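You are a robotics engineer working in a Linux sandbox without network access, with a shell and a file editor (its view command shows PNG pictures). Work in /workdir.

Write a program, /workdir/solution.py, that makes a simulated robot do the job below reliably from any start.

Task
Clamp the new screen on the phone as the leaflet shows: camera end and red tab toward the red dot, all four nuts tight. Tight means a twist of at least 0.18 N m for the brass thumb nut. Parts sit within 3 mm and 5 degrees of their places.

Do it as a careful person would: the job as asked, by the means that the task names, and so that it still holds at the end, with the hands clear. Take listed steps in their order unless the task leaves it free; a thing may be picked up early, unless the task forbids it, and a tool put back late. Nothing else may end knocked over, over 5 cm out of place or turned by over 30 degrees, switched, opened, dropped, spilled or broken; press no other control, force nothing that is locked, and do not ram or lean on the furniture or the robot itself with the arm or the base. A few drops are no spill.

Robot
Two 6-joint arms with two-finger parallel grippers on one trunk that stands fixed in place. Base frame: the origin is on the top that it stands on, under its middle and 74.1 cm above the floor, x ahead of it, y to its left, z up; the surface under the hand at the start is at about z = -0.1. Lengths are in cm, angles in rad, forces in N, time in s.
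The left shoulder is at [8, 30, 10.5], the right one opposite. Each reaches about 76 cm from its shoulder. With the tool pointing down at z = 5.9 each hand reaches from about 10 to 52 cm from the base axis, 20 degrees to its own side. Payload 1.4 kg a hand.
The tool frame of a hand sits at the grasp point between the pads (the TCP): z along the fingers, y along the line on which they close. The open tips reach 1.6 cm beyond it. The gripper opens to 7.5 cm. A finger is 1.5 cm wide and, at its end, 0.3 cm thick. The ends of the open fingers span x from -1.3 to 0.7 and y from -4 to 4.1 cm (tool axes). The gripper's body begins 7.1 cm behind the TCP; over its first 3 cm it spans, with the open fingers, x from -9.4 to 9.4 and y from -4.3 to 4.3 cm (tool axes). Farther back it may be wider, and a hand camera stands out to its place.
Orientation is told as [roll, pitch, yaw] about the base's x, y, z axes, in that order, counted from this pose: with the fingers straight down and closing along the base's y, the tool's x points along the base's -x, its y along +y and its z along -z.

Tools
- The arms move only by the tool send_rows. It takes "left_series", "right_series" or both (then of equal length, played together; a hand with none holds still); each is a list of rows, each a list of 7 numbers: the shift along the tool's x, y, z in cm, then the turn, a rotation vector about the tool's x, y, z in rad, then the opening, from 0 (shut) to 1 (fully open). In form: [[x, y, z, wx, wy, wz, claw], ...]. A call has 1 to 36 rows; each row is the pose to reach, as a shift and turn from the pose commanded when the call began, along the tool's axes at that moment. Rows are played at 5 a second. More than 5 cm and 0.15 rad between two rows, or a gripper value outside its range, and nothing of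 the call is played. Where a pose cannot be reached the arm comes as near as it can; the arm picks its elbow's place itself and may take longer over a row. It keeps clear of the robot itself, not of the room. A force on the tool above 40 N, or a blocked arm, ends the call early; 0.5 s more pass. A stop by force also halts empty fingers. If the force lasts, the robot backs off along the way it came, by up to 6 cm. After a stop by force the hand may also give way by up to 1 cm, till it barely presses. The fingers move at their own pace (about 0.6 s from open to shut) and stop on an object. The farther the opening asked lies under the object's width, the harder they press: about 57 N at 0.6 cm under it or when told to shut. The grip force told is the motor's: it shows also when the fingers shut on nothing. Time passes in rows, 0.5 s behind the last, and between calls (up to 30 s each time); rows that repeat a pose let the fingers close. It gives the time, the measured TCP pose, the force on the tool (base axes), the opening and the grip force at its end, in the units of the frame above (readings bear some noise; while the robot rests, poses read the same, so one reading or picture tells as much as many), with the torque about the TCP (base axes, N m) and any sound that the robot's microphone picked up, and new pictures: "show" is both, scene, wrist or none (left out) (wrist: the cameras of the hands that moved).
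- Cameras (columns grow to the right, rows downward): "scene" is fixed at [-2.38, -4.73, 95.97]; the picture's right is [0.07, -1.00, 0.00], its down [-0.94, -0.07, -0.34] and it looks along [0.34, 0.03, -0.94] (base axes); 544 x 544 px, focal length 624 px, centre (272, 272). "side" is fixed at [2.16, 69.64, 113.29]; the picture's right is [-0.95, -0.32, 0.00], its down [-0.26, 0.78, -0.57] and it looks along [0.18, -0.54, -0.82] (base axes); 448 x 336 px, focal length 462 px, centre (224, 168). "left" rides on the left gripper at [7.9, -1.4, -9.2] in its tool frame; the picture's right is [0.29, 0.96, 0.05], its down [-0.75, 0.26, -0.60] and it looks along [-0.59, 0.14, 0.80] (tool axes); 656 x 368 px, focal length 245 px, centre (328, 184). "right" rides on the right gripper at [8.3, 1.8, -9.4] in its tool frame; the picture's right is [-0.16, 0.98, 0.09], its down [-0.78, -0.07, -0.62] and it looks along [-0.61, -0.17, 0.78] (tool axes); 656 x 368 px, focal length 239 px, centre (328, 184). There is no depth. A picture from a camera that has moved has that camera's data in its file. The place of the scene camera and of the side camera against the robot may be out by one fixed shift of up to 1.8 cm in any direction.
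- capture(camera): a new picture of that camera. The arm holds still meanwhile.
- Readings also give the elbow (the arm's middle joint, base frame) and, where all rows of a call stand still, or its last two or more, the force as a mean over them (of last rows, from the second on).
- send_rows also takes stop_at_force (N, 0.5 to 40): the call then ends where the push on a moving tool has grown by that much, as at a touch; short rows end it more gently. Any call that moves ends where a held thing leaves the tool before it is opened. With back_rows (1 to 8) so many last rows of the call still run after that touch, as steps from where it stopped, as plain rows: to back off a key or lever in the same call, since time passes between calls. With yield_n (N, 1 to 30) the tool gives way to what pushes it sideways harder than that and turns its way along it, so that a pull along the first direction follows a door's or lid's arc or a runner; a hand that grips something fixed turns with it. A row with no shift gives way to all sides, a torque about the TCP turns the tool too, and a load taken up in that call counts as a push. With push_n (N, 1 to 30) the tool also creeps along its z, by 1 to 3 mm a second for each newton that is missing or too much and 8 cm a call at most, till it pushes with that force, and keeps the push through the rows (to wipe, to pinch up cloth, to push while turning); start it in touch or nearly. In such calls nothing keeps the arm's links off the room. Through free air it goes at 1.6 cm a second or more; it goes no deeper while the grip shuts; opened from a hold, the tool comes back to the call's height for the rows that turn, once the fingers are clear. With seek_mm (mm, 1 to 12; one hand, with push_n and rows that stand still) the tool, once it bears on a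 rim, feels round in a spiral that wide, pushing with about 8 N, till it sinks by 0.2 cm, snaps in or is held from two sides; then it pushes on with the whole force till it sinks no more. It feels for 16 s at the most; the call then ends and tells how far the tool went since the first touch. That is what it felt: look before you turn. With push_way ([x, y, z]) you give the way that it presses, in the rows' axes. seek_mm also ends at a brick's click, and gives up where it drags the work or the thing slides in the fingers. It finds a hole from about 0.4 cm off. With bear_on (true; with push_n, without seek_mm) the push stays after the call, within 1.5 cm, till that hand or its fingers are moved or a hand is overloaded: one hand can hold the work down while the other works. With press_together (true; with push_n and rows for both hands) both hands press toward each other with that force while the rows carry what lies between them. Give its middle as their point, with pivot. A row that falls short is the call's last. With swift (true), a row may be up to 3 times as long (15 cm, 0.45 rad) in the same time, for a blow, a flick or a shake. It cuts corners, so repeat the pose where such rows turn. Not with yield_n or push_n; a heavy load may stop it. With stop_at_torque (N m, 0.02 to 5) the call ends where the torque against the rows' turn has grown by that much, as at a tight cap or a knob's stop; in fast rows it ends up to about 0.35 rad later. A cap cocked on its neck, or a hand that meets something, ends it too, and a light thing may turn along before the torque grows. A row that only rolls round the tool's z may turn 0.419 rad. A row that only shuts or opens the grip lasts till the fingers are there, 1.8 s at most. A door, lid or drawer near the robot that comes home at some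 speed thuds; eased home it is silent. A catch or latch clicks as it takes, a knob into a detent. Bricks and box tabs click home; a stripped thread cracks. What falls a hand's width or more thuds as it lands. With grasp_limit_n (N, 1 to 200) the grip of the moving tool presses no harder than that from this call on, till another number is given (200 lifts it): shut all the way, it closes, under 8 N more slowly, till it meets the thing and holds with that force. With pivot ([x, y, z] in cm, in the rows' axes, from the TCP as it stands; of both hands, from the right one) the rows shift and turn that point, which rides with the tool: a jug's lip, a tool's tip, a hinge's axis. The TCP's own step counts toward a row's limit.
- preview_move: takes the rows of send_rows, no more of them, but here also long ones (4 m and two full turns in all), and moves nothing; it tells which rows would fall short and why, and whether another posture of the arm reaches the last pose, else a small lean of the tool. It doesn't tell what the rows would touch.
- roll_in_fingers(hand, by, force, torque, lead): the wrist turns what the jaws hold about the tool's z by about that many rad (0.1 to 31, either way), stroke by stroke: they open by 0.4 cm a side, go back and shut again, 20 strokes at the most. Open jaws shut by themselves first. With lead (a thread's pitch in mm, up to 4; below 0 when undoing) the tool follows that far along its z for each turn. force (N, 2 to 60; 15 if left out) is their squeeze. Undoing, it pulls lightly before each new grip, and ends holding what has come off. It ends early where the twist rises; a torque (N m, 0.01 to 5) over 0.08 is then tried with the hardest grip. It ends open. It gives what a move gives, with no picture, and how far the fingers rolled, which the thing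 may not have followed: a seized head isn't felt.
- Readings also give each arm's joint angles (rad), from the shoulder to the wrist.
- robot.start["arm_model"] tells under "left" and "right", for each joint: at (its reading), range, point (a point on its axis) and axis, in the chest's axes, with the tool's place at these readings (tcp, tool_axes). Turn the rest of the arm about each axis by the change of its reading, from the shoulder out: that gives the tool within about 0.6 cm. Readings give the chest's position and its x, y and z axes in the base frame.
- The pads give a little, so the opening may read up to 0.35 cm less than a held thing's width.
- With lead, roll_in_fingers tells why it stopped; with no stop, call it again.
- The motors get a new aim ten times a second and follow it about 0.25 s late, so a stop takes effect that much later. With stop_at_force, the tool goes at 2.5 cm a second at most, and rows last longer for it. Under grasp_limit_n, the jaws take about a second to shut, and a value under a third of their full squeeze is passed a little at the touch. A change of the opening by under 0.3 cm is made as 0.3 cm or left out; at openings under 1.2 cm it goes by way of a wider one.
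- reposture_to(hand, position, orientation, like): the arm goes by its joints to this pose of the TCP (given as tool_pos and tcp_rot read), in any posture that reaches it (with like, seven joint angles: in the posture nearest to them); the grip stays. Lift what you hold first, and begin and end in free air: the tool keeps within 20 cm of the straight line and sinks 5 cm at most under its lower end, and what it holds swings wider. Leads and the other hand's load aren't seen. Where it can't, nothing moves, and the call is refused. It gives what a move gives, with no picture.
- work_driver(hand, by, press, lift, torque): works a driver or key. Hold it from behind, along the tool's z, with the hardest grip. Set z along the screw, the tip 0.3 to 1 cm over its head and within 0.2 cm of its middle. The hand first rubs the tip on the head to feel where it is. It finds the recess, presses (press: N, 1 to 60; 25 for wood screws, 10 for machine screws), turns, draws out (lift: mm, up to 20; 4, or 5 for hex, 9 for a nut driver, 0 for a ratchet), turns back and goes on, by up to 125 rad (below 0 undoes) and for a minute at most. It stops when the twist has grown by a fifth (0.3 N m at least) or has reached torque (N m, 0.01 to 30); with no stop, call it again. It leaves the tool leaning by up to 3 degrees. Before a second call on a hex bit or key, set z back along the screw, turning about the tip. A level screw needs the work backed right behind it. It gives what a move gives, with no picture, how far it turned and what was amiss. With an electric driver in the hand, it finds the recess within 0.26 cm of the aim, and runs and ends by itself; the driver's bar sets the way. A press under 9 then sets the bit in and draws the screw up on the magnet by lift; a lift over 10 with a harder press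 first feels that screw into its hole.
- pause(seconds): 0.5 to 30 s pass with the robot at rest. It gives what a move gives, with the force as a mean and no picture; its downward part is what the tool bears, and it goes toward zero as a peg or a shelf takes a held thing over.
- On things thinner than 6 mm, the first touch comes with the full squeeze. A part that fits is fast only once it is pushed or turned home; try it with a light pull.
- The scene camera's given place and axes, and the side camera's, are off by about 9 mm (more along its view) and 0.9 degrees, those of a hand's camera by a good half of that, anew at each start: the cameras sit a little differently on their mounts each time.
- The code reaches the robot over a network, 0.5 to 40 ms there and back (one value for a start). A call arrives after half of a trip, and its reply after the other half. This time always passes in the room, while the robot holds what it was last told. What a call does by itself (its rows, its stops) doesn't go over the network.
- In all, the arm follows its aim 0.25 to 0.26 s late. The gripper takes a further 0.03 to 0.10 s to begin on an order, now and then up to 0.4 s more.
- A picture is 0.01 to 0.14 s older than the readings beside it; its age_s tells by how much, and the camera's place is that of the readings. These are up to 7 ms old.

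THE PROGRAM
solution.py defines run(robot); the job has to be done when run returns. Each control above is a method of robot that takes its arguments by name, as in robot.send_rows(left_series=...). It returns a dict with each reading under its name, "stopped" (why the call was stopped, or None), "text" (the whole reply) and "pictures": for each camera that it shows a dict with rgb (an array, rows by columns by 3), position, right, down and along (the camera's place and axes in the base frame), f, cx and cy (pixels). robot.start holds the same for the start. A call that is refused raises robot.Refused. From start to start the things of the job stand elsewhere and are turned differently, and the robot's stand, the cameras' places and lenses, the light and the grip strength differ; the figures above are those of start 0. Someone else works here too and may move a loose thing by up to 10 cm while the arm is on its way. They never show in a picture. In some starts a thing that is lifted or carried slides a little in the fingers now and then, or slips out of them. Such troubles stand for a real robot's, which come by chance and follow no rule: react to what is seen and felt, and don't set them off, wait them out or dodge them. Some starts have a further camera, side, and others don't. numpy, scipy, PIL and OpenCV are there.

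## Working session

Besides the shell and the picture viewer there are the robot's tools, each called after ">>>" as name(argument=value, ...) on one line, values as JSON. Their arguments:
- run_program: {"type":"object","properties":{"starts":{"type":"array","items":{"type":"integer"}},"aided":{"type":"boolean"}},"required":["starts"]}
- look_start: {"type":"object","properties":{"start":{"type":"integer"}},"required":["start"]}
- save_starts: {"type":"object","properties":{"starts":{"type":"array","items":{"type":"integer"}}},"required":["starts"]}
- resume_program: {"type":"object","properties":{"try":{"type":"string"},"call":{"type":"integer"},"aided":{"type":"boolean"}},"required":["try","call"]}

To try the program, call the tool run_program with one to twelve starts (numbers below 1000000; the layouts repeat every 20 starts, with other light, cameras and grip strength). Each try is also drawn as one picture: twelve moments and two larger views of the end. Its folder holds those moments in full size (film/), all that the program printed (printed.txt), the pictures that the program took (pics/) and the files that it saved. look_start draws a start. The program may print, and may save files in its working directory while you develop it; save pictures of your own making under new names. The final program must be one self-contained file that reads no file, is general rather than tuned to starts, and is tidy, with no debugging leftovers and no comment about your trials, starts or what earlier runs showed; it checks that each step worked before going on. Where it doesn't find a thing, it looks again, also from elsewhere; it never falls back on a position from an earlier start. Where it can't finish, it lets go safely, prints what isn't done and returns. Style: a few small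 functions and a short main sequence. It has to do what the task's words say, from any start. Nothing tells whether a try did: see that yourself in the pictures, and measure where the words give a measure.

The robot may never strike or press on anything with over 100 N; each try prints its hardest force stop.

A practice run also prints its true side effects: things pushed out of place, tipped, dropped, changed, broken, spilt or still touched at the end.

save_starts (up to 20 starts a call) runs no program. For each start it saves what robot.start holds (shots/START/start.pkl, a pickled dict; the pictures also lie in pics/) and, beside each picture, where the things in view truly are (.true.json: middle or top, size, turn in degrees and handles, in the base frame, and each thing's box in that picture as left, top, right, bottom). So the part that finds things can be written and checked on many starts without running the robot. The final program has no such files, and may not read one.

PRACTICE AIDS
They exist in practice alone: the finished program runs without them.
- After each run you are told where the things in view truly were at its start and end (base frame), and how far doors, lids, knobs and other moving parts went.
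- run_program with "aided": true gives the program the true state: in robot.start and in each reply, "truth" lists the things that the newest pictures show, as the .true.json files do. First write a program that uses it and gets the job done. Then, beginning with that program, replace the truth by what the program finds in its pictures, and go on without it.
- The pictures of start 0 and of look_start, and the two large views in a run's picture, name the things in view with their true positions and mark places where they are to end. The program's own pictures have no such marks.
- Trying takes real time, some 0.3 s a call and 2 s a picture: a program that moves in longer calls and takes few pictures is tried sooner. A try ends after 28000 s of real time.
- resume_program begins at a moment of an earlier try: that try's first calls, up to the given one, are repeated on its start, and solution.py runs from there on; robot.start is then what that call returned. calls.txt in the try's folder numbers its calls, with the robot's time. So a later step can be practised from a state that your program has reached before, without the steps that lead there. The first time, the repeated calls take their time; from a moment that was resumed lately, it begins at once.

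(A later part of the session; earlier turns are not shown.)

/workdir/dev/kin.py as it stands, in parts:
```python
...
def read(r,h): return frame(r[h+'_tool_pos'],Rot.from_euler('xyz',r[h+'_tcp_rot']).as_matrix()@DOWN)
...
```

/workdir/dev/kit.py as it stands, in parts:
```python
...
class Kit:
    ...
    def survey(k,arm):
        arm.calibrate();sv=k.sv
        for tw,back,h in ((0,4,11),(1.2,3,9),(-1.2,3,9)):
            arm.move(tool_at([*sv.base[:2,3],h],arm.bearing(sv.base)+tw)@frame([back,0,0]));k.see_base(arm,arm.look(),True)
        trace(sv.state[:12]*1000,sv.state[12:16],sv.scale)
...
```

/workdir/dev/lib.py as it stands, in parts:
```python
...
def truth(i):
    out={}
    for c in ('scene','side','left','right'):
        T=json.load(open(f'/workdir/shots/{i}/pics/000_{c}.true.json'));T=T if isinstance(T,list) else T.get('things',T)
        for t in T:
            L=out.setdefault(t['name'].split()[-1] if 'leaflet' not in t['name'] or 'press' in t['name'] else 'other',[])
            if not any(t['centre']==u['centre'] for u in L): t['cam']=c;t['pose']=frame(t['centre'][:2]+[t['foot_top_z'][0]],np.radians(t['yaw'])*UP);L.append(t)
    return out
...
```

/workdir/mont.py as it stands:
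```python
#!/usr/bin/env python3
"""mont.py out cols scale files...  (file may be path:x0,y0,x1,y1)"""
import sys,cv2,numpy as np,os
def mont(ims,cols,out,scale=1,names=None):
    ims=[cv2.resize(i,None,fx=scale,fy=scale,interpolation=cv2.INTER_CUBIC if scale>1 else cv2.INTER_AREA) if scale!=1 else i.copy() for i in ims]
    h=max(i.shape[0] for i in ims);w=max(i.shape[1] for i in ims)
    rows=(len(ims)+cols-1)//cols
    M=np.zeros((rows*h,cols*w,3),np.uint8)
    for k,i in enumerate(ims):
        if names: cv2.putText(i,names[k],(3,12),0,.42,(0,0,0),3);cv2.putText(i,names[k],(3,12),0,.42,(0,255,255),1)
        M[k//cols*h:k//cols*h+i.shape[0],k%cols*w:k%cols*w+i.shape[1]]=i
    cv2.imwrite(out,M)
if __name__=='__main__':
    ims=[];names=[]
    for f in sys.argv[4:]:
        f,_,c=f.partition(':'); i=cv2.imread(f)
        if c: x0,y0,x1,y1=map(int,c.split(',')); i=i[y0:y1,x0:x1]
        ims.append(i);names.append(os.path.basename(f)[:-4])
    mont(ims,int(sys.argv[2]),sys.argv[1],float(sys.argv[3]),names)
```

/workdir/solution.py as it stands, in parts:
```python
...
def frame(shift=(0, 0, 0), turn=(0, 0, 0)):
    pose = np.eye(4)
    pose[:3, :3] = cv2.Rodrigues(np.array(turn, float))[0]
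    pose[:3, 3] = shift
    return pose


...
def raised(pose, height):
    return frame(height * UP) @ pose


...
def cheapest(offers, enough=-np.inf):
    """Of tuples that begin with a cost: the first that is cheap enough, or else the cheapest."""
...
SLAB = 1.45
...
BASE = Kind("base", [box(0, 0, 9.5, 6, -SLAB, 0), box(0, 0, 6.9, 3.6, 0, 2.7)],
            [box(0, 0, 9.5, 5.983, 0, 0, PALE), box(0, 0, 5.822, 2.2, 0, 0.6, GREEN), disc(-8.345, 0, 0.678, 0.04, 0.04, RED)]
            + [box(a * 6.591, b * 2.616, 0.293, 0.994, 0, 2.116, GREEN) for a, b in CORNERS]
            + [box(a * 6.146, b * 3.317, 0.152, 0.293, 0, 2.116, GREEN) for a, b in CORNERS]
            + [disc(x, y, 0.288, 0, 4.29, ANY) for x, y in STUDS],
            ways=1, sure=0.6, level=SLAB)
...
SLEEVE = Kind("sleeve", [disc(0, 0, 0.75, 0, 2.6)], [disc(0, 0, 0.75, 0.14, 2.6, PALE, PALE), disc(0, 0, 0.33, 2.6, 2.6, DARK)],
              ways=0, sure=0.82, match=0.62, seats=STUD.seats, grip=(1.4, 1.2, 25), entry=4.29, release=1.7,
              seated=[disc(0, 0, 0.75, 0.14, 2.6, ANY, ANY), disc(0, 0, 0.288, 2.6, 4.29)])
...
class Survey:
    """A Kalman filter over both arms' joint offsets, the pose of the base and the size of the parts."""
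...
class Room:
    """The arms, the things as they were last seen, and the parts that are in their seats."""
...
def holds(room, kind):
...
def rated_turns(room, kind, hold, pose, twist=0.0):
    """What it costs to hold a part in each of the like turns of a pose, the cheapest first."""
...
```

```bash
cd /workdir && cat src/40_arm* src/80_nuts* src/45_survey*
```

```text
# ---------------------------------------------------------------- one arm

class Arm:
    """An arm that is steered by its joints, so that their friction, play and zero errors can be made up for."""
    JOINTS = [0, 1, 3, 4, 5, 6]
    SLACK = np.array([0.009, 0.021, 0.013, 0.014, 0.014, 0.012])    # how far friction keeps a joint from its aim
    FLEX = np.array([0, 0.075, 0.05, 0.17, 0.15, 0.12])             # share of that gap by which the reading runs ahead
    PLAY = np.array([0.0023, 0, 0, 0, 0, 0])                        # gear play that gravity does not take up

    def __init__(self, robot, side):
        self.robot, self.side = robot, side
        model, chest = robot.start["arm_model"][side], np.round(robot.start["chest position"], 1)
        self.zero, self.points, self.axes, limits = (np.array(model[key])[self.JOINTS]
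                                                     for key in ("at", "point", "axis", "range"))
        self.points += chest
        self.lowest, self.highest = limits[:, 0] + 0.025, limits[:, 1] - 0.025
        self.tool = frame(model["tcp"] + chest, Rotation.from_matrix(np.transpose(model["tool_axes"])).as_rotvec())
        self.offset = np.zeros(6)                       # true minus read joint angles
        self.claw, self.load, self.parked, self.adrift = 1.0, None, False, False
        self.note(robot.start, self.zero)
        self.mount = inv(self.pose()) @ Photo(robot.start["pictures"][side]).pose

    def note(self, reply, aim):
        """Take in the readings; without an aim, the arm is holding still where it was stopped."""
        self.reply, self.width = reply, reply[self.side + "_gripper_width"]
        turn = Rotation.from_euler("xyz", reply[self.side + "_tcp_rot"]).as_rotvec()
        joints = np.array(reply[self.side + "_joint angles"])[self.JOINTS]
        pose, rates = self.chain(joints)
        miss = difference(pose, frame(reply[self.side + "_tool_pos"], turn) @ FINGERS_DOWN)
        weighted = rates.T * np.square([0.055] * 3 + [1] * 3)       # blend the two noisy readings
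        joints += np.linalg.solve(weighted @ rates + np.eye(6), weighted @ miss)
        self.aim = joints if aim is None else aim
        self.joints = joints - self.FLEX * (self.aim - joints) - self.PLAY * np.tanh((self.aim - joints) / 0.002)

    def links(self, joints):
        """The tool's pose, and an axis and a point for each joint."""
        pose, lines = np.eye(4), []
        for axis, point, angle in zip(self.axes, self.points, joints - self.zero):
            lines.append((pose[:3, :3] @ axis, apply(pose, point)))
            step = frame(turn=axis * angle)
            step[:3, 3] = point - step[:3, :3] @ point
            pose = pose @ step
        return pose @ self.tool, *np.swapaxes(lines, 0, 1)

    def chain(self, joints):
        """The tool's pose and its Jacobian, in the tool's axes."""
        pose, axes, points = self.links(joints)
        return pose, np.hstack([np.cross(axes, pose[:3, 3] - points) @ pose[:3, :3], axes @ pose[:3, :3]]).T

    def pose(self, joints=None):
        """Where the tool truly is at these readings, by default the latest."""
        return self.links((self.joints if joints is None else joints) + self.offset)[0]

    def tip_height(self):
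        return apply(self.pose(), Fingers.LINE)[:, 2].min()

    def balls(self, joints, width):
        """Rows of centre and radius for balls that fill the arm; the first five are its upper arm."""
        pose, _, points = self.links(joints + self.offset)
        knots = np.c_[points[1:], [4.5, 4, 4, 5, 3.5]]
        hand = np.vstack([Fingers(width).balls(), np.linspace([-1, 0, -13, 1], [*self.mount[:3, 3], 1.6], 5)])
        return np.vstack([*np.linspace(knots[:-1], knots[1:], 6, axis=1), np.c_[apply(pose, hand[:, :3]), hand[:, 3]]])

    def bearing(self, pose):
        return np.arctan2(*(pose[:2, 3] - self.points[0, :2])[::-1])

    def reach(self, pose):
        return norm(pose[:2, 3] - self.points[0, :2])

    def twist(self, tool):
        return wrapped(heading(tool @ FINGERS_DOWN) - self.bearing(tool))

    def swung(self, bearing, reach, height, twist=0.0):
        """A pose with the fingers down, told from the arm's own axis."""
        x, y, _ = self.points[0]
        return tool_at([x + reach * np.cos(bearing), y + reach * np.sin(bearing), height], bearing + twist)

    def solve(self, target, margin=0.015, joints=None):
        """Readings that bring the tool to the target, and by how much its joints' ends make it miss."""
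        if joints is None:
            joints = np.r_[self.bearing(target) * self.axes[0, 2], self.zero[1:5], self.twist(target) * self.axes[5, 2]]
        low = self.lowest + margin - np.minimum(self.offset, 0)
        high = self.highest - margin - np.maximum(self.offset, 0)
        weight = np.array([1, 1, 1, 5, 5, 5])
        for _ in range(25):
            joints = np.clip(joints, low, high)
            pose, rates = self.chain(joints + self.offset)
            miss, rates = difference(pose, target) * weight, rates * weight[:, None]
            step = np.linalg.lstsq(rates, miss, rcond=None)[0]
            free = ~((joints <= low) & (step < 0) | (joints >= high) & (step > 0))
            step = np.linalg.lstsq(rates * free, miss, rcond=None)[0]
            if abs(step).max() < 1e-4:
                break
            joints = joints + step * min(1, 0.5 / abs(step).max())
        return np.clip(joints, low, high), norm(miss)

    def spaced(self, aims):
        """The aims, with more put in where they lie further apart than a row may go."""
        rows = [self.aim]
        for aim in np.clip(aims, self.lowest, self.highest):
            step = difference(self.links(rows[-1])[0], self.links(aim)[0])
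            rows += list(np.linspace(rows[-1], aim, int(max(norm(step[:3]) / 4.5, norm(step[3:]) / 0.14)) + 2)[1:])
        return rows[1:]

    def rows(self, aims, claw):
        origin = self.links(self.aim)[0]
        return {self.side + "_series": [[*difference(origin, self.links(aim)[0]).tolist(), float(claw)] for aim in aims]}

    def shortfall(self, tool, width):
        """By how much the robot would hold the arm off a pose to keep it clear of its own body."""
        reply = self.robot.preview_move(**self.rows(np.linspace(self.aim, self.solve(tool)[0], 4)[1:], width / 7.5))
        return sum(map(float, re.findall(r"3 \(.*body; short by ([\d.]+)", reply["text"])))

    def send(self, aims, **options):
        """Play a list of joint aims."""
        aims = self.spaced(aims)
        for first in range(0, len(aims), 36):
            batch = aims[first:first + 36]
            reply = self.robot.send_rows(**self.rows(batch, self.claw), **options)
            stopped = reply["stopped"] or "out of reach" in reply["text"] and "out of reach"
            self.note(reply, None if stopped else batch[-1])
            trace_move(self)  #DEV
            if stopped:
                self.load = None if "left the tool" in stopped else self.load
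                self.adrift = True
                raise Trouble(f"the {self.side} arm was stopped ({stopped})")

    def rest(self):
        """Command the pose that the arm stands in: after any stop, rows count from a known pose only then."""
        self.note(self.robot.pause(seconds=1), None)
        position, orientation, like = (self.reply[self.side + key] for key in ("_tool_pos", "_tcp_rot", "_joint angles"))
        with suppress(self.robot.Refused):
            self.note(self.robot.reposture_to(hand=self.side, position=position, orientation=orientation, like=like), self.aim)
        self.adrift = False

    def line(self, start, target, pace):
        """Joint angles along a straight line from the joints `start` to a pose, `pace` cm to a row."""
        goal = self.solve(target)[0]
        a, b = self.pose(start), self.pose(goal)
        count = int(max(norm((b - a)[:3, 3]) / pace, norm(difference(a, b)[3:]) / 0.135, abs(goal - start).max() / 0.18)) + 1
        path = []
        for share in np.arange(1, count) / count:
            between = start + share * (goal - start)
            pose = self.pose(between)
            pose[:3, 3] = a[:3, 3] + share * (b - a)[:3, 3]
            path.append(self.solve(pose, joints=between)[0])
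        return path + [goal]

    def path(self, targets, pace, start):
        path = [start]
        for target in targets:
            path += self.line(path[-1], target, pace)
        return path

    def move(self, *targets, pace=3.0):
        path, self.parked = self.path(targets, pace, self.joints), False
        aims = list(path[1:] + np.clip(np.diff(path, axis=0) / 0.003, -0.75, 0.75) * self.SLACK)
        self.send(aims + aims[-1:])

    def check_free(self):
        if norm(difference(self.pose(), self.pose(self.aim)) * [1, 1, 1, 30, 30, 30]) > 5:
            raise Trouble(f"something holds the {self.side} arm back")

    def nudge(self, step, rows=1):
        """A short step of the joints, each aim running ahead by what the friction takes."""
        way, lag = np.sign(step) * (abs(step) > 0.0012), self.aim - self.joints
        lead = np.where(way, way * np.clip(way * lag, 0.7 * self.SLACK, 1.7 * self.SLACK), lag)
        self.send([self.joints + lead + way * abs(step) * min(1, k / rows) for k in range(1, rows + 2)])

    def creep(self, target):
        miss = difference(self.pose(), target)
        step = self.solve(target, joints=self.joints)[0] - self.joints
        self.nudge(step, 1 + int(norm(miss[:3]) / 0.5 + norm(miss[3:]) / 0.08))

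    def settle(self, target):
        for _ in range(3):
            self.creep(target)
            if norm((self.pose() - target)[:3, 3]) < 0.18:
                break

    def correction(self, target, point, round_part):
        """Steps of shoulder and wrist that bring a point of the tool to where the target has it.

        A round part may turn, so that the wrist's roll, with its short lever, can do the fine work.
        """
        pose, rates = self.chain(self.joints + self.offset)
        miss = difference(pose @ frame(point), target @ frame(point))
        rates[:3] += np.cross(rates[3:].T, point).T
        rows, ease = ([0, 1, 2], [0, 1, 0, 0.06, 0.3, 1]) if round_part else ([0, 1, 2, 5], [0, 1, 0, 1, 1, 1])
        return np.linalg.lstsq(rates[rows] * ease, miss[rows], rcond=None)[0] * ease

    def poise(self, target, height):
        """Hover so that the shoulder alone, which swings true whatever its friction, can lower the tool to the target."""
        goal = self.solve(target, joints=self.joints)[0]
        goal[1] -= height / self.chain(goal)[1][2, 1]
        self.creep(self.pose(goal))
        sag = height - (self.pose() - target)[2, 3]
        if sag > 0.25:
            self.dip(-sag)

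    def trim(self, target, point, round_part):
        """While hovering, correct with the wrist until the point would come down on its place."""
        for _ in range(8):
            step = self.correction(target, point, round_part)
            trace("    trim", step * 1e3)  #DEV
            step *= abs(step) > [1, 1, 1, 0.003, 0.0025, 0.005]
            if not step.any():
                break
            self.nudge(0.85 * step)

    def dip(self, depth):
        step = depth / -(self.pose()[2, :3] @ self.chain(self.joints + self.offset)[1][:3, 1])
        self.nudge(np.array([0, step, 0, 0, 0, 0]), 1 + int(abs(depth) / 0.25))

    def lower(self, target):
        """Go down to the target in short steps, and tell how far above it the tool was held up."""
        gaps, bears = [np.inf] * 4 + [(self.pose() - target)[2, 3]], False
        while gaps[-1] > 0.1 and gaps[-3 if bears else -5] - gaps[-1] > 0.12:
            self.creep(raised(target, max(gaps[-1] - 0.4, -0.1)))
            gaps.append((self.pose() - target)[2, 3])
            bears = self.reply[self.side + "_ft_force"][2] > 4
        return gaps[-1]

    def grip(self, width, force=None, rows=2):
        self.claw = min(1.0, width / 7.5)
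        rest = self.joints + np.clip(self.aim - self.joints, -0.7 * self.SLACK, 0.7 * self.SLACK)
        self.send([rest] * rows, **({"grasp_limit_n": force} if force else {}))

    def look(self):
        photo = Photo(self.robot.capture(camera=self.side)["pictures"][self.side])
        photo.pose = self.pose() @ self.mount
        photo.cover(self.pose(), Fingers(self.width).hulls())
        trace_photo(self, photo)  #DEV
        return photo

    def calibrate(self):
        """Find how the camera sits on the hand from the outline of the open fingers."""
        photos = [Photo(reply["pictures"][self.side]) for reply in (self.robot.capture(camera=self.side), self.robot.start)]
        best = Fit(inv(self.mount), 0, 0)
        for photo, depth in product(photos, (0, 1.2, -1.2)):
            photo.pose = np.eye(4)
            fit = photo.search([Fingers(self.width)], raised(inv(self.mount), depth), 1, [0.5] * 3 + [0.007] * 3, 2)
            best = max(best, photo.fit([Fingers(self.width)], fit.pose, 1, [0.5] * 3 + [0.003] * 3), key=lambda fit: fit.share)
        trace("calibrated", best.share, difference(inv(self.mount), best.pose) * MM)  #DEV
        if best.share < 0.55:
            raise Trouble(f"the {self.side} camera does not show the fingers")
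        self.mount = inv(best.pose)


# ---------------------------------------------------------------- the nuts

LEAD = 0.1 / (2 * np.pi)        # cm that a nut sinks for each rad
THREAD = 37                     # rad through which it turns freely, at the least
TIGHT = 0.3                     # N m by which the twist has to rise above that of free turning


def start_thread(room, arm, seat):
    """Turn the nut while pressing it on its stud. Tell whether it then withstands a light pull."""
    yaws, nut = stroke(room, arm, seat)[2:], arm.pose() @ arm.load.pose
    middle = np.r_[nut[:2, 3], arm.pose()[2, 3] - 0.35]
    arm.move(*(tool_at(middle, yaw) for yaw in yaws))
    height, room.turned[seat] = arm.pose()[2, 3], np.ptp(yaws)
    for pull in (0.3, 0.6, 0.6):
        arm.creep(tool_at([*middle[:2], height + pull], yaws[-1]))
    trace("  THREAD", (height - middle[2] - 0.35) * 10, (arm.pose()[2, 3] - height) * 10, arm.width)  #DEV
    return arm.pose()[2, 3] < height + 0.15


def turn_tight(arm, middle, yaws):
    """Turn in short steps, the first with open fingers to learn the friction. Tell the twist, if the nut got tight."""
    twists = []
    for yaw in yaws[1:]:
        arm.move(tool_at(middle, yaw))
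        twists.append(arm.reply[arm.side + "_torque"][2])
        twist = twists[-1] - max(np.median(twists[:1] + twists[:-4]), 0.08)
        if twist > TIGHT:
            trace("  TWISTS", len(twists), twists[-7:], arm.width)  #DEV
            return twist
        if arm.claw:
            arm.grip(0, 45, 5)
    trace("  twists", min(twists), np.median(twists), max(twists), arm.width)  #DEV
    return None


def screw_down(room, seat):
    """Turn a nut down, stroke by stroke: briskly while it must be loose, and then by feel until it is tight."""
    if seat in room.open_seats(NUT):
        bring(room, NUT)
        return False
    place, width = room.seat_pose(seat), opening(room, NUT)
    arm = max(room.arms, key=lambda arm: len(stroke(room, arm, seat)[:28]) - 0.1 * abs(arm.reach(place) - 28))
    yaws, arm.claw = stroke(room, arm, seat), width / 7.5
    travel(room, arm, tool_at(place[:3, 3] + 5.5 * UP, yaws[0]))
    if not is_seated(room, arm, NUT, seat, raised(place, NUT.release)):
        room.unsure = arm, NUT, seat
        return False
    arm.settle(tool_at(room.seat_pose(seat)[:3, 3] + 4.2 * UP, yaws[0]))
    while room.turned[seat] < THREAD + 35:
        to_go = THREAD - room.turned[seat]
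        place = see_base(room, arm, arm.look()) @ frame(np.multiply(seat, room.survey.scale))
        middle = place[:3, 3] + (1.6 + max(0.5, to_go * LEAD + 0.15)) * UP
        trace("  NUT", to_go, difference(arm.pose(), place)[:3] * 10, near(NUT, place))  #DEV
        arm.settle(tool_at(middle, yaws[0]))
        trace("  centred", difference(arm.pose(), place)[:3] * 10)  #DEV
        room.turned[seat] += np.ptp(yaws)
        if to_go > np.ptp(yaws) + 3:
            arm.grip(0, 18, 5)
            arm.move(*(tool_at(middle, yaw) for yaw in yaws[1:]))
        elif twist := turn_tight(arm, middle, yaws):
            room.tightness[seat] = twist
            arm.grip(width, rows=3)
            arm.move(raised(arm.pose(), 4), pace=1)
            return True
        trace("  turned", difference(arm.pose(), place)[:3] * 10, arm.width, arm.reply[arm.side + "_torque"][2])  #DEV
        arm.grip(width, rows=3)
        arm.move(*(tool_at(middle + 0.3 * UP, yaw) for yaw in yaws[::-1]))
    raise Trouble("a nut does not get tight")


# ---------------------------------------------------------------- where the base and the arms truly are

class Survey:
    """A Kalman filter over both arms' joint offsets, the pose of the base and the size of the parts."""
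    NOISE = np.diag(np.square([0.1, 0.1, 0.1, 0.004, 0.004, 0.005]))
    DRIFT = np.diag(np.square([0.0005] * 12 + [0.015, 0.015, 0, 0.001, 0]))
    SHOVE = np.diag(np.square([0] * 12 + [1, 1, 0, 0.1, 0]))

    def __init__(self, arms, base, scale):
        self.arms = arms
        self.adopt(np.r_[np.zeros(12), base[:3, 3], heading(base), scale])
        self.spread = np.diag(np.square([0] * 12 + [2, 2, 0.6, 0.03, 0.02]))
        for k, arm in enumerate(arms):      # the offsets turn the tool much more than they shift it
            shifts = arm.chain(arm.zero)[1][:3] / 0.8
            loose = np.diag(1 / np.square([0.04, 0.04, 0.04, 0.06, 0.06, 0.09]))
            self.spread[6 * k:6 * k + 6, 6 * k:6 * k + 6] = inv(loose + shifts.T @ shifts)

    def adopt(self, state):
        self.state, self.base, self.scale = state, frame(state[12:15], state[15] * UP), state[16]
        self.bench = state[14] - SLAB * self.scale
        self.arms[0].offset, self.arms[1].offset = state[:6], state[6:12]

    def update(self, arm, view):
        """Take in the pose of the base as the arm's camera sees it."""
        view, before = scaled(view, 1 / self.scale), self.state

        def misfit(state):
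            self.adopt(state)
            return difference(arm.pose(), self.base @ inv(arm.mount @ scaled(view, self.scale)))

        state, spread = before, self.spread + self.DRIFT
        for turn in range(3):
            miss = misfit(state)
            rates = np.transpose([(misfit(state + step) - miss) / 1e-5 for step in np.eye(17) * 1e-5])
            if turn == 0 and miss @ np.linalg.solve(rates @ spread @ rates.T + self.NOISE, miss) > 25:
                spread = spread + self.SHOVE
            gain = spread @ rates.T @ inv(rates @ spread @ rates.T + self.NOISE)
            if turn == 0: trace("survey miss", miss * [10, 10, 10, 1e3, 1e3, 1e3])  #DEV
            state = before - gain @ (miss + rates @ (before - state))
        self.spread = spread - gain @ rates @ spread
        self.adopt(state)
```

```bash
cd /workdir && sed -n 1,22p src/55_travel*; cat dev/p1.py; cat dev/big.py dev/misplace.py; cat dev.sh; ls runs/049_start137 runs/049_start137/pics | tail -30; cat runs/049_start137/printed.txt runs/049_start138/printed.txt
```

```text
# ---------------------------------------------------------------- getting about

def travel(room, arm, goal):
    """Go up, across and down to the goal, round anything tall, with the other arm out of the way."""
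    if goal is not arm.berth:
        park(room, room.other[arm])
    sag = 4 if arm.load and arm.load.kind is PLATE else 0
    height, width, ends = room.survey.bench + 11 + sag, 7.5 * arm.claw or arm.width, (arm.pose(), goal)
    first, last = (raised(pose, max(0, height - pose[2, 3])) for pose in ends)
    wanted = min(1.8, room.clearance(arm, [arm.solve(pose)[0] for pose in (first, last)], width, ends)) - 0.3
    detours = [[]] + [[arm.swung(bearing, reach, height, twist)] for twist in (0, 1.3, -1.3) for reach in (28, 21, 36)
                      for bearing in np.linspace(arm.bearing(first), arm.bearing(last), 3)]

    def lack(detour):
        path = arm.path([*detour, last], 5, arm.solve(first)[0])
        inside = min(arm.reach(first), arm.reach(last), 19) - 1 - min(arm.reach(arm.pose(joints)) for joints in path)
        return max(inside / 4, wanted - room.clearance(arm, path, width, ends))

    missing, detour = cheapest(((lack(detour), detour) for detour in detours), 0)
    if detour or missing > 0: trace("  detour", missing, wanted, [p[:3, 3] for p in detour])  #DEV
    if missing > 1.5 and goal is not arm.berth:
        raise Trouble(f"the {arm.side} arm has no clear way")
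exec(open('/workdir/dev/lib.py').read())
import time
def trace(*a):
    if a[0]=='PLAN': OUT.append(f"{a[1][:2]}{a[2]:.0f}{a[3][0].upper()}{a[4] or ''} r{a[5][1]}/{a[5][2]}>{'' if a[7] else a[6][0]}r{a[6][1]}/{a[6][2]}")
def trace_photo(*a): pass
def park(room,*arms):
    for a in arms: a.joints=a.solve(a.berth)[0]
class Rob:
    def preview_move(s,**k): return dict(text="")
    def capture(s,camera): return s.start
for i in map(int,sys.argv[1:]):
    rob=Rob();rob.start=start(i);T=truth(i);room=Room(rob);sc=T['base'][0]['size'][0]/19;OUT=[];t0=time.time()
    ph=room.scene();room.note(ph,[LEAFLET,BASE]);B=raised(T['base'][0]['pose'],SLAB*sc)
    room.scene_error=frame((B-room.sightings[BASE][0][1])[:3,3]);room.survey=Survey(room.arms,B,sc);room.sightings[BASE]=[(1,B)]
    room.sightings[LEAFLET]=[(1,T['leaflet'][0]['pose'] if 'leaflet' in T else room.scene_error@room.sightings[LEAFLET][0][1])]
    T2=truth(i+20)
    for k in PARTS: room.sightings[k]=[(1,t['pose']) for t in max(T.get(k.name,[]),T2.get(k.name,[]),key=len)]
    room.note=lambda *a:None
    for kind in PARTS:
        n=0
        while room.sightings[kind] and n<3*len(kind.seats):
            n+=1
            try: m=plan(room,kind,room.sightings[kind][0][1])
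            except Trouble as e: OUT.append('FAIL');room.sightings[kind].pop(0);continue
            room.sightings[kind].pop(0)
            if m.seat: room.placed.append((kind,m.seat))
            else: room.sightings[kind].insert(0,(1,m.end))
    print(i,f'{time.time()-t0:.0f}s',[[len(stroke(room,a,s)) for a in room.arms] for s in NUT.seats],' | '.join(o for o in OUT if '[' in o or o=='FAIL' or int(re.search(r'\d+',o)[0])>5),flush=True)
TR.update(skip=True, cap=900)
_bring = bring
def bring(room, kind):
    return True if kind in (SLEEVE, PLATE, NUT) else _bring(room, kind)
TR.update(skip=True, cap=900)
_bring = bring
def bring(room, kind):
    if kind in (SLEEVE, PLATE, NUT): return True
    done = _bring(room, kind)
    if done and kind is PHONE:
        rng = np.random.default_rng(int(TR['t'] * 10))
        room.placed.pop(); pose = room.seat_pose(PHONE.seats[0]); room.sightings[PHONE] = [(1, pose)]
        move = plan(room, PHONE, pose); arm = move.hold.arm
        pick(room, PHONE, move); lift(room, arm)
        off = [frame([2, 0, 0], .05 * UP), frame([-1.2, 0, 0]), frame([0.6, 0, 0]), frame([0, 0.6, 0]), frame([0, 0, 0], .12 * UP), frame([-0.6, 0.4, 0])][rng.integers(6)]
        tool = raised(pose @ off, 1.55) @ inv(arm.load.pose)
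        arm.settle(raised(tool, 1)); arm.lower(raised(tool, -0.3)); let_go(arm); arm.look()
        trace('MISPLACED', difference(np.eye(4), off), true('phone'), true('base'))
        room.placed.append((PHONE, PHONE.seats[0]))
    return done
#!/bin/sh
# dev build: sources + tracing + an experiment
cd /workdir && cat src/*.py dev/trace.py "$@" > solution.py
363_right.json
363_right.png
366_scene.json
366_scene.png
367_scene.json
367_scene.png
368_scene.json
368_scene.png
369_scene.json
369_scene.png
371_right.json
371_right.png
372_scene.json
372_scene.png
374_scene.json
374_scene.png
375_scene.json
375_scene.png
376_scene.json
376_scene.png
377_scene.json
377_scene.png
378_scene.json
378_scene.png
379_scene.json
379_scene.png
380_scene.json
380_scene.png
381_scene.json
381_scene.png
Trying again, as the sleeve is not where it was.
Trying again, as the sleeve is not where it was.
Trying again, as the lying sleeve is not where it was.
Trying again, as the sleeve needs another grip.
Trying again, as neither arm can get at the sleeve.
Trying again, as neither arm can get at the sleeve.
Trying again, as neither arm can get at the sleeve.
Trying again, as neither arm can get at the sleeve.
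Trying again, as neither arm can get at the sleeve.
Trying again, as neither arm can get at the sleeve.
Trying again, as neither arm can get at the sleeve.
Trying again, as neither arm can get at the sleeve.
Trying again, as neither arm can get at the sleeve.
Trying again, as neither arm can get at the sleeve.
Giving up, as neither arm can get at the sleeve. Not done: placing the sleeves, placing the plate, placing the nuts, tightening the nuts.
Trying again, as the left arm was stopped (stopped in row 5 (left hand): the held thing left the tool; the commanded pose is now the measured one).
Trying again, as the right arm was stopped (stopped in row 20 (right hand): the held thing left the tool; the commanded pose is now the measured one).
Trying again, as the left arm was stopped (stopped in row 4 (left hand): the held thing left the tool; the commanded pose is now the measured one).
Trying again, as the pad does not lie in its seat.
Trying again, as the pad does not lie in its seat.
Trying again, as the pad does not lie in its seat.
Trying again, as the pad does not go in.
Trying again, as the pad does not go in.
Trying again, as the pad does not go in.
Trying again, as the fingers get no hold of the pad.
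Trying again, as the pad does not go in.
Trying again, as the pad does not go in.
Trying again, as the pad does not go in.
Trying again, as the left arm was stopped (stopped in row 6 (left hand): the held thing left the tool; the commanded pose is now the measured one).
Giving up, as the fingers get no hold of the pad. Not done: placing the pad, placing the sleeves, placing the plate, placing the nuts, tightening the nuts.
```

View /workdir/runs/049_start137/pics/381_scene.png

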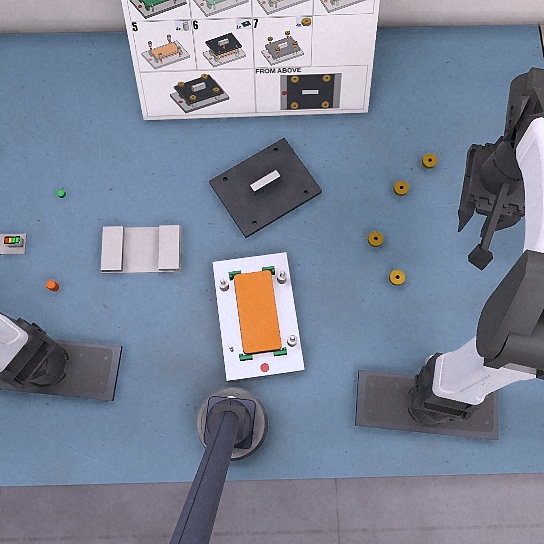

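```bash
cd /workdir && ./mont.py v/m.png 2 1 runs/049_start137/pics/363_right.png runs/049_start137/pics/371_right.png; cat dev/lib.py; ls shots | head -50 | tr '\n' ' '; ls runs/049_start137; cat src/10_geometry.py | head -100
```

```text
import pickle,sys,glob,json,os,re
for f in sorted(glob.glob('/workdir/src/*.py')): exec(compile(open(f).read(),f,'exec'))
sys.path.append('/workdir');from mont import mont
np.set_printoptions(precision=3,suppress=True,linewidth=190)
def trace(*a): pass
def trace_fit(photo,at,met): photo.marks=getattr(photo,'marks',[])+[(at,met)]
def load(path):
    d=pickle.load(open(path if path.endswith('pkl') else path+'.pkl','rb'));run=os.path.dirname(os.path.dirname(path))
    d['pic']['rgb']=cv2.imread(f"{run}/pics/{d['pic']['png']}")[:,:,::-1]
    ph=Photo(d['pic']);ph.pose=d['pose'];ph.d=d;ph.tool=d['pose']@inv(d['mount']);ph.cover(ph.tool,Fingers(d['width']).hulls());return ph
def draw(ph,z=2,last=None):
    im=cv2.resize(np.clip(ph.rgb[:,:,::-1],0,255).astype(np.uint8),None,fx=z,fy=z,interpolation=cv2.INTER_CUBIC)
    for at,met in getattr(ph,'marks',[])[last:]:
        for p,g in zip(at,met): cv2.circle(im,tuple((np.clip((p+.5)*z-.5,-99,4000)*4).round().astype(int).tolist()),4,(255,0,255) if g else (0,255,255),-1,cv2.LINE_AA,2)
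    return im
def rect(ph,P,hx,hy,res,sc=1):
    x,y=np.meshgrid(np.arange(-hx,hx,res),-np.arange(-hy,hy,res))
    uv=ph.pixels(apply(inv(ph.pose)@P,np.stack([x,y,0*x],-1)*sc)).astype(np.float32)
    return np.clip(cv2.remap(ph.rgb,uv,None,cv2.INTER_CUBIC)[:,:,::-1],0,255).astype(np.uint8)
def moves(run):
    out=[];f=open(f'/workdir/runs/{run}/moves.pkl','rb')
    while 1:
        try: out.append(pickle.load(f))
        except EOFError: return out
def truth(i):
    out={}
    for c in ('scene','side','left','right'):
        T=json.load(open(f'/workdir/shots/{i}/pics/000_{c}.true.json'));T=T if isinstance(T,list) else T.get('things',T)
        for t in T:
            L=out.setdefault(t['name'].split()[-1] if 'leaflet' not in t['name'] or 'press' in t['name'] else 'other',[])
            if not any(t['centre']==u['centre'] for u in L): t['cam']=c;t['pose']=frame(t['centre'][:2]+[t['foot_top_z'][0]],np.radians(t['yaw'])*UP);L.append(t)
    return out
def start(i): return pickle.load(open(f'/workdir/shots/{i}/start.pkl','rb'))
def loads(path):
    d=pickle.load(open(path+'.pkl','rb'));run=os.path.dirname(os.path.dirname(path))
    d['pic']['rgb']=cv2.imread(f"{run}/pics/{d['pic']['png']}")[:,:,::-1]
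    ph=Photo(d['pic']);ph.pose=d['pose'];ph.d=d;ph.covered=np.unpackbits(d['covered'])[:544*544].reshape(544,544).copy();return ph
def outlined(ph,z=1):
    im=draw(ph,z);c=cv2.findContours(cv2.resize(ph.covered,None,fx=z,fy=z,interpolation=0),cv2.RETR_LIST,cv2.CHAIN_APPROX_SIMPLE)[0];cv2.drawContours(im,c,-1,(0,0,255),1);return im
0 1 10 11 12 13 14 15 16 17 18 19 2 20 21 22 23 24 25 26 27 28 29 3 30 31 32 33 34 35 36 37 38 39 4 5 6 7 8 9 calls.txt
film
film.png
pics
printed.txt
solution.py
"""Clamp the new screen on the phone: phone, screen, pad, sleeves, plate, nuts.

Lengths are in cm and angles in rad; a pose is a 4 x 4 matrix.
"""
import re
from collections import defaultdict, namedtuple
from contextlib import suppress
from functools import cache
from itertools import cycle, groupby, product

import cv2
import numpy as np
from numpy.linalg import inv, norm
from scipy.spatial.distance import cdist
from scipy.spatial.transform import Rotation

UP = np.array([0.0, 0.0, 1.0])
FINGERS_DOWN = np.diag([-1.0, 1.0, -1.0, 1.0])
CORNERS = ((1, 1), (-1, 1), (-1, -1), (1, -1))


class Trouble(Exception):
    """A step did not work."""


# ---------------------------------------------------------------- poses

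def frame(shift=(0, 0, 0), turn=(0, 0, 0)):
    pose = np.eye(4)
    pose[:3, :3] = cv2.Rodrigues(np.array(turn, float))[0]
    pose[:3, 3] = shift
    return pose


def difference(a, b):
    """Shift and turn that lead from pose a to pose b, in the axes of a."""
    step = inv(a) @ b
    return np.r_[step[:3, 3], Rotation.from_matrix(step[:3, :3]).as_rotvec()]


def apply(pose, points):
    return np.asarray(points) @ pose[:3, :3].T + pose[:3, 3]


def raised(pose, height):
    return frame(height * UP) @ pose


def backed(tool, distance):
    return tool @ frame(-distance * UP)


def scaled(pose, factor):
    return frame(pose[:3, 3] * (factor - 1)) @ pose


def heading(pose):
    return np.arctan2(pose[1, 0], pose[0, 0])


def wrapped(angle):
    return (angle + np.pi) % (2 * np.pi) - np.pi


def levelled(pose):
    return frame(pose[:3, 3], heading(pose) * UP)


def tilt(pose):
    return np.arccos(np.clip(abs(pose[2, 2]), 0, 1))


def apart(a, b):
    """Level distance between two poses."""
    return norm(a[:2, 3] - b[:2, 3])


def tool_at(point, yaw=0.0, lean=0.0):
    """Fingers down at a point; a lean tips them away from the hand's camera."""
    return frame(point, yaw * UP) @ frame(turn=(0, -lean, 0)) @ FINGERS_DOWN


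def turns(pose, count):
    return [pose @ frame(turn=2 * np.pi * k / count * UP) for k in range(count)]


def cheapest(offers, enough=-np.inf):
    """Of tuples that begin with a cost: the first that is cheap enough, or else the cheapest."""
    best = (np.inf, None)
    for offer in offers:
        best = offer if offer[0] < best[0] else best
        if best[0] <= enough:
            break
    return best
```

View /workdir/v/m.png

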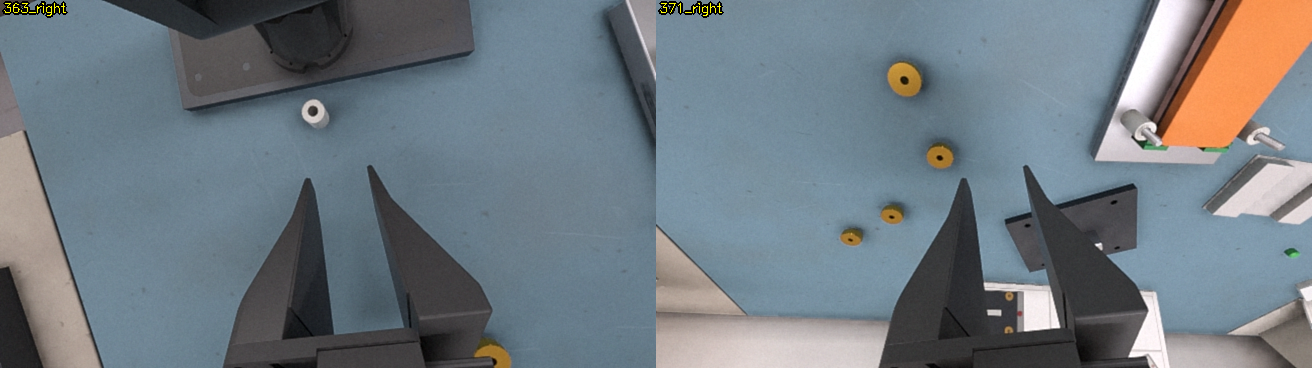

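```bash
cd /workdir && cmp solution.py old/solution_049.py && cat > dev/p2.py <<'EOF'
exec(open('/workdir/dev/lib.py').read())
import time
def trace_photo(*a): pass
class Rob:
    def preview_move(s,**k): return dict(text="")
    def capture(s,camera): return s.start
i=17
rob=Rob();rob.start=start(i);T=truth(i);room=Room(rob);sc=T['base'][0]['size'][0]/19
B=raised(T['base'][0]['pose'],SLAB*sc);room.survey=Survey(room.arms,B,sc);room.sightings[BASE]=[(1,B)]
print(room.survey.bench, sc, room.arms[1].points[0], room.arms[1].lowest, room.arms[1].highest)
print([t['centre'] for t in T['sleeve']])
def best(x,y,kind=SLEEVE):
    start=frame([x,y,room.survey.bench]);out=[]
    for arm in room.arms:
        c,h=cheapest((rated_turns(room,kind,h,start)[0][0],h) for h in holds(room,kind) if h.arm is arm)
        out.append(f"{c:3.0f}/{h.lean:5.2f}")
    return ' '.join(out)
if __name__=='__main__':
  for x in (11.5,13,15,17):
    t0=time.time();print(x,' | '.join(best(x,y) for y in (-20,-24,-27,-30,-33,-36,-40)),flush=True)
EOF
python3 dev/p2.py
```

```text
-0.9 1.0315789473684212 [  6.   -30.     6.41] [-2.558 -1.511  0.06  -1.511  0.06  -2.034] [2.994 2.034 3.029 1.511 3.082 2.034]
[[13.7, -21.7, 0.5], [35.4, -15.7, 0.5], [25.7, -33.5, 0.5], [18.8, -19.0, 0.5]]
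11.5  18/-0.40   5/ 0.00 |  33/ 0.68  21/-0.40 |  93/ 0.68  51/-0.20 | 100/ 0.00  68/-0.20 | 100/ 0.00  51/-0.20 | 100/ 0.00  21/-0.40 | 100/ 0.00   9/-0.55
13   6/-0.55   1/ 0.00 |  13/ 0.68   7/-0.65 |  65/ 0.68  19/-0.40 | 100/ 0.00  29/-0.40 | 100/ 0.00  19/-0.40 | 100/ 0.00   7/-0.65 | 100/ 0.00   3/-0.20
15   5/ 0.55   1/ 0.00 |   5/ 0.68   2/-0.20 |  27/-0.65   5/-0.65 |  60/-0.65  10/-0.65 | 100/ 0.00   5/-0.65 | 100/ 0.00   3/-0.20 | 100/ 0.00   1/ 0.00
17   3/ 0.40   1/ 0.00 |   5/ 0.68   1/ 0.00 |  11/-0.65   2/-0.20 |  42/ 0.68   3/-0.20 |  80/ 0.68   2/ 0.00 | 100/ 0.00   1/ 0.00 | 100/ 0.00   1/ 0.00
```

```bash
cd /workdir && tail -22 runs/049_start137/calls.txt | cut -c1-150; cat dev/trace.py | head -70; ls dev; grep -n "class Fingers" -A42 src/20_shapes.py
```

```text
326 362.3 s preview_move
327 364.9 s send_rows
328 364.9 s capture
329 381.9 s send_rows
330 381.9 s capture
331 384.7 s send_rows
332 384.7 s capture
333 385.9 s capture
334 387.2 s capture
335 387.7 s capture
336 390.9 s send_rows
337 390.9 s capture
338 391.1 s capture
339 394.8 s send_rows
340 394.8 s capture
341 395.9 s capture
342 397.1 s capture
343 398.3 s capture
344 399.6 s capture
345 400.8 s capture
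346 402.0 s capture
347 403.2 s capture
import pickle, os, time
np.set_printoptions(precision=2, suppress=True, linewidth=200)
TR = dict(n=0, log=None, robot=None, last=None, calls=0, t=0)
def trace(*a):
    if TR['log'] is None: TR['log'] = open('trace.txt', 'w')
    print(f"[{TR['calls']} {TR['t']:.0f}s]", *[round(float(x), 3) if isinstance(x, (float, np.floating)) else x for x in a], file=TR['log'], flush=True)
def trace_move(arm):
    r = arm.reply; TR['t'] = r['t']
    if TR['t'] > TR.get('cap', 2600): raise SystemError('dev time cap')
    with open('moves.pkl', 'ab') as f: pickle.dump((TR['calls'], arm.side, arm.aim, arm.joints, r[arm.side + '_ft_force'], r[arm.side + '_torque'], arm.chain(arm.joints)), f)
    trace('  mv', arm.side[0], arm.pose()[:3, 3], 'lag', ((arm.aim - arm.joints) * 1000).round().astype(int), 'F', r[arm.side + '_ft_force'], 'w', arm.width, r[arm.side + '_grasp_force'],
          [(k, v) for k, v in r.items() if not k.startswith(('left_', 'right_', 'chest', 'text', 'truth', 'pictures')) and 'joints allow' not in k and k != 't' and v] or '')
def trace_photo(arm, photo):
    os.makedirs('dbg', exist_ok=True)
    photo.name = f"dbg/{TR['calls']:04d}_{arm.side[0] if arm else 's'}"
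    if not arm: pickle.dump(dict(pic=TR["last"], pose=photo.pose, covered=np.packbits(photo.covered)), open(photo.name + ".pkl", "wb"))
    if arm: pickle.dump(dict(pic=TR['last'], pose=photo.pose, mount=arm.mount, width=arm.width, joints=arm.joints, offset=arm.offset, side=arm.side, state=TR['survey'].state if TR.get('survey') else None), open(photo.name + '.pkl', 'wb'))
def trace_fit(photo, at, met):
    if not hasattr(photo, 'name'): return
    if not hasattr(photo, 'im'):
        im = np.clip(photo.rgb[:, :, ::-1], 0, 255).astype(np.uint8)
        photo.im = cv2.resize(im, None, fx=2, fy=2, interpolation=cv2.INTER_CUBIC)
    for p, g in zip(at, met):
        cv2.circle(photo.im, tuple((np.clip((p + .5) * 2 - .5, -99, 3000) * 4).round().astype(int).tolist()), 3, (255, 0, 255) if g else (0, 255, 255), -1, cv2.LINE_AA, 2)
    cv2.imwrite(photo.name + '.jpg', photo.im, [cv2.IMWRITE_JPEG_QUALITY, 88])
class Spy:
    def __init__(s, robot): s.r = robot; s.start = robot.start; s.Refused = robot.Refused; s.truth = robot.start.get('truth'); TR['robot'] = s
    def __getattr__(s, name):
        def call(**k):
            r = getattr(s.r, name)(**k); TR['calls'] += 1
            if r.get('pictures'):
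                p = list(r['pictures'].values())[0]
                TR['last'] = dict(p, rgb=None, png=sorted(os.listdir('pics'), key=lambda f: (int(f.split('_')[0]), f.endswith('png')))[-1])
                s.truth = r.get('truth')
            return r
        return call
def true(name):
    return [(t['centre'], t['yaw'], t['tilt']) for t in (TR['robot'].truth or []) if name in t['name'].split()]
MM = np.array([10, 10, 10, 1e3, 1e3, 1e3])
def near(kind, pose):
    return sorted(true(states(kind)[0].name), key=lambda t: norm(t[0] - pose[:3, 3]))[:1]
ba.py
ba2.py
before_plate.py
big.py
cache
cal.py
cal2.py
cams.pkl
contact.py
contact2.py
contact3.py
contact4.py
dips.py
drops.py
drops_big.py
e10.py
e11.py
e12.py
e2.py
e3.py
e4.py
e5.py
e6.py
e7.py
e8.py
e9.py
f1.py
f2.py
f3.py
fing.pkl
flip.py
g1.py
g2.py
guard.py
guard2.py
guard3.py
guard4.py
kin.py
kit.py
lags.py
lib.py
misplace.py
names.py
nutset.py
p1.py
p2.py
pads.py
probe.py
res.py
s1.py
s10.py
s2.pkl
s2.py
s3.py
s4.pkl
s4.py
s5.py
s6.pkl
s6.py
s7.py
s8.py
s9.py
s_new.pkl
s_old.pkl
sag.py
scr.py
seated.py
seeoff.py
skip.py
sleeves.py
slips.py
stats.py
t1.py
t10.py
t11.py
t12.py
t13.py
t14.py
t15.py
t16.py
t17.py
t18.py
t19.py
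t2.py
t3.py
t4.py
t5.py
t6.py
t7.py
t8.py
t9.py
tab.py
trace.py
vis0.py
vis1.py
106:class Fingers:
107-    """The outline of the open fingers as the hand's camera sees it, in the tool's frame."""
108-    low = high = 0
109-    LINE = np.array([[-5.439, 0.219, -3.903], [-0.657, -0.032, 1.401], [0.673, 0.04, 1.61],
110-                     [0.548, 0.326, 1.262], [0.561, 0.76, -1.21], [0.557, 2.476, -5.317]])
111-    STRETCHES = ((0.35, 0.93, 12, (0, 1, 0)), (0.25, 0.75, 4, (0, 1, 0)), (0.45, 0.55, 3, (0, 0, -1)),
112-                 (0.1, 0.85, 10, (0, -1, 0)), (0.08, 0.85, 14, (0, -1, 0)))
113-
114-    def __init__(self, width):
115-        self.half = np.array([0, width / 2, 0])
116-
117-    def edges(self, eye):
118-        rows = np.array([[*(a + t * (b - a) + self.half), *(b - a), *inward, DARK]
119-                         for a, b, (*span, inward) in zip(self.LINE, self.LINE[1:], self.STRETCHES)
120-                         for t in np.linspace(*span)])
121-        return np.vstack([rows, rows * ([1, -1, 1] * 3 + [1])])
122-
123-    def hulls(self):
124-        knee = [[-2.9, 0.1, -1.3], [0.7, 0.1, -1.3]]
125-        root = [[0.7, 0.3, -7], [0.7, 2.9, -6], [-7, 0.3, -7]]
126-        pieces = np.vstack([self.LINE[1:5], knee]), np.vstack([self.LINE[[0, 4, 5]], knee, root])
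127-        body = np.array([[x, y, z] for x, z in ((1.2, -6.4), (-9, -6.4), (1.2, -10)) for y in (-6.5, 6.5)])
128-        return [(piece + self.half) * [1, side, 1] for piece in pieces for side in (-1, 1)] + [body]
129-
130-    def balls(self):
131-        """Rows of centre and radius for balls that fill the fingers and the gripper's body."""
132-        knots = [[-0.7, 1.5, -8, 1.4], [0.2, 0.4, -1.2, 0.4], [0.5, 0.15, 1.45, 0.15], [-0.5, 0.15, 1.3, 0.15], [-8, 1.5, -8, 1.4]]
133-        finger = np.vstack(np.linspace(knots[:-1], knots[1:], 7)) + [*self.half, 0]
134-        body = [[x, y, -8.5, 1.4] for x in (-8, -4.4, -0.7) for y in (-2.9, 0, 2.9)]
135-        return np.vstack([finger, finger * [1, -1, 1, 1], body])
136-
137-
```

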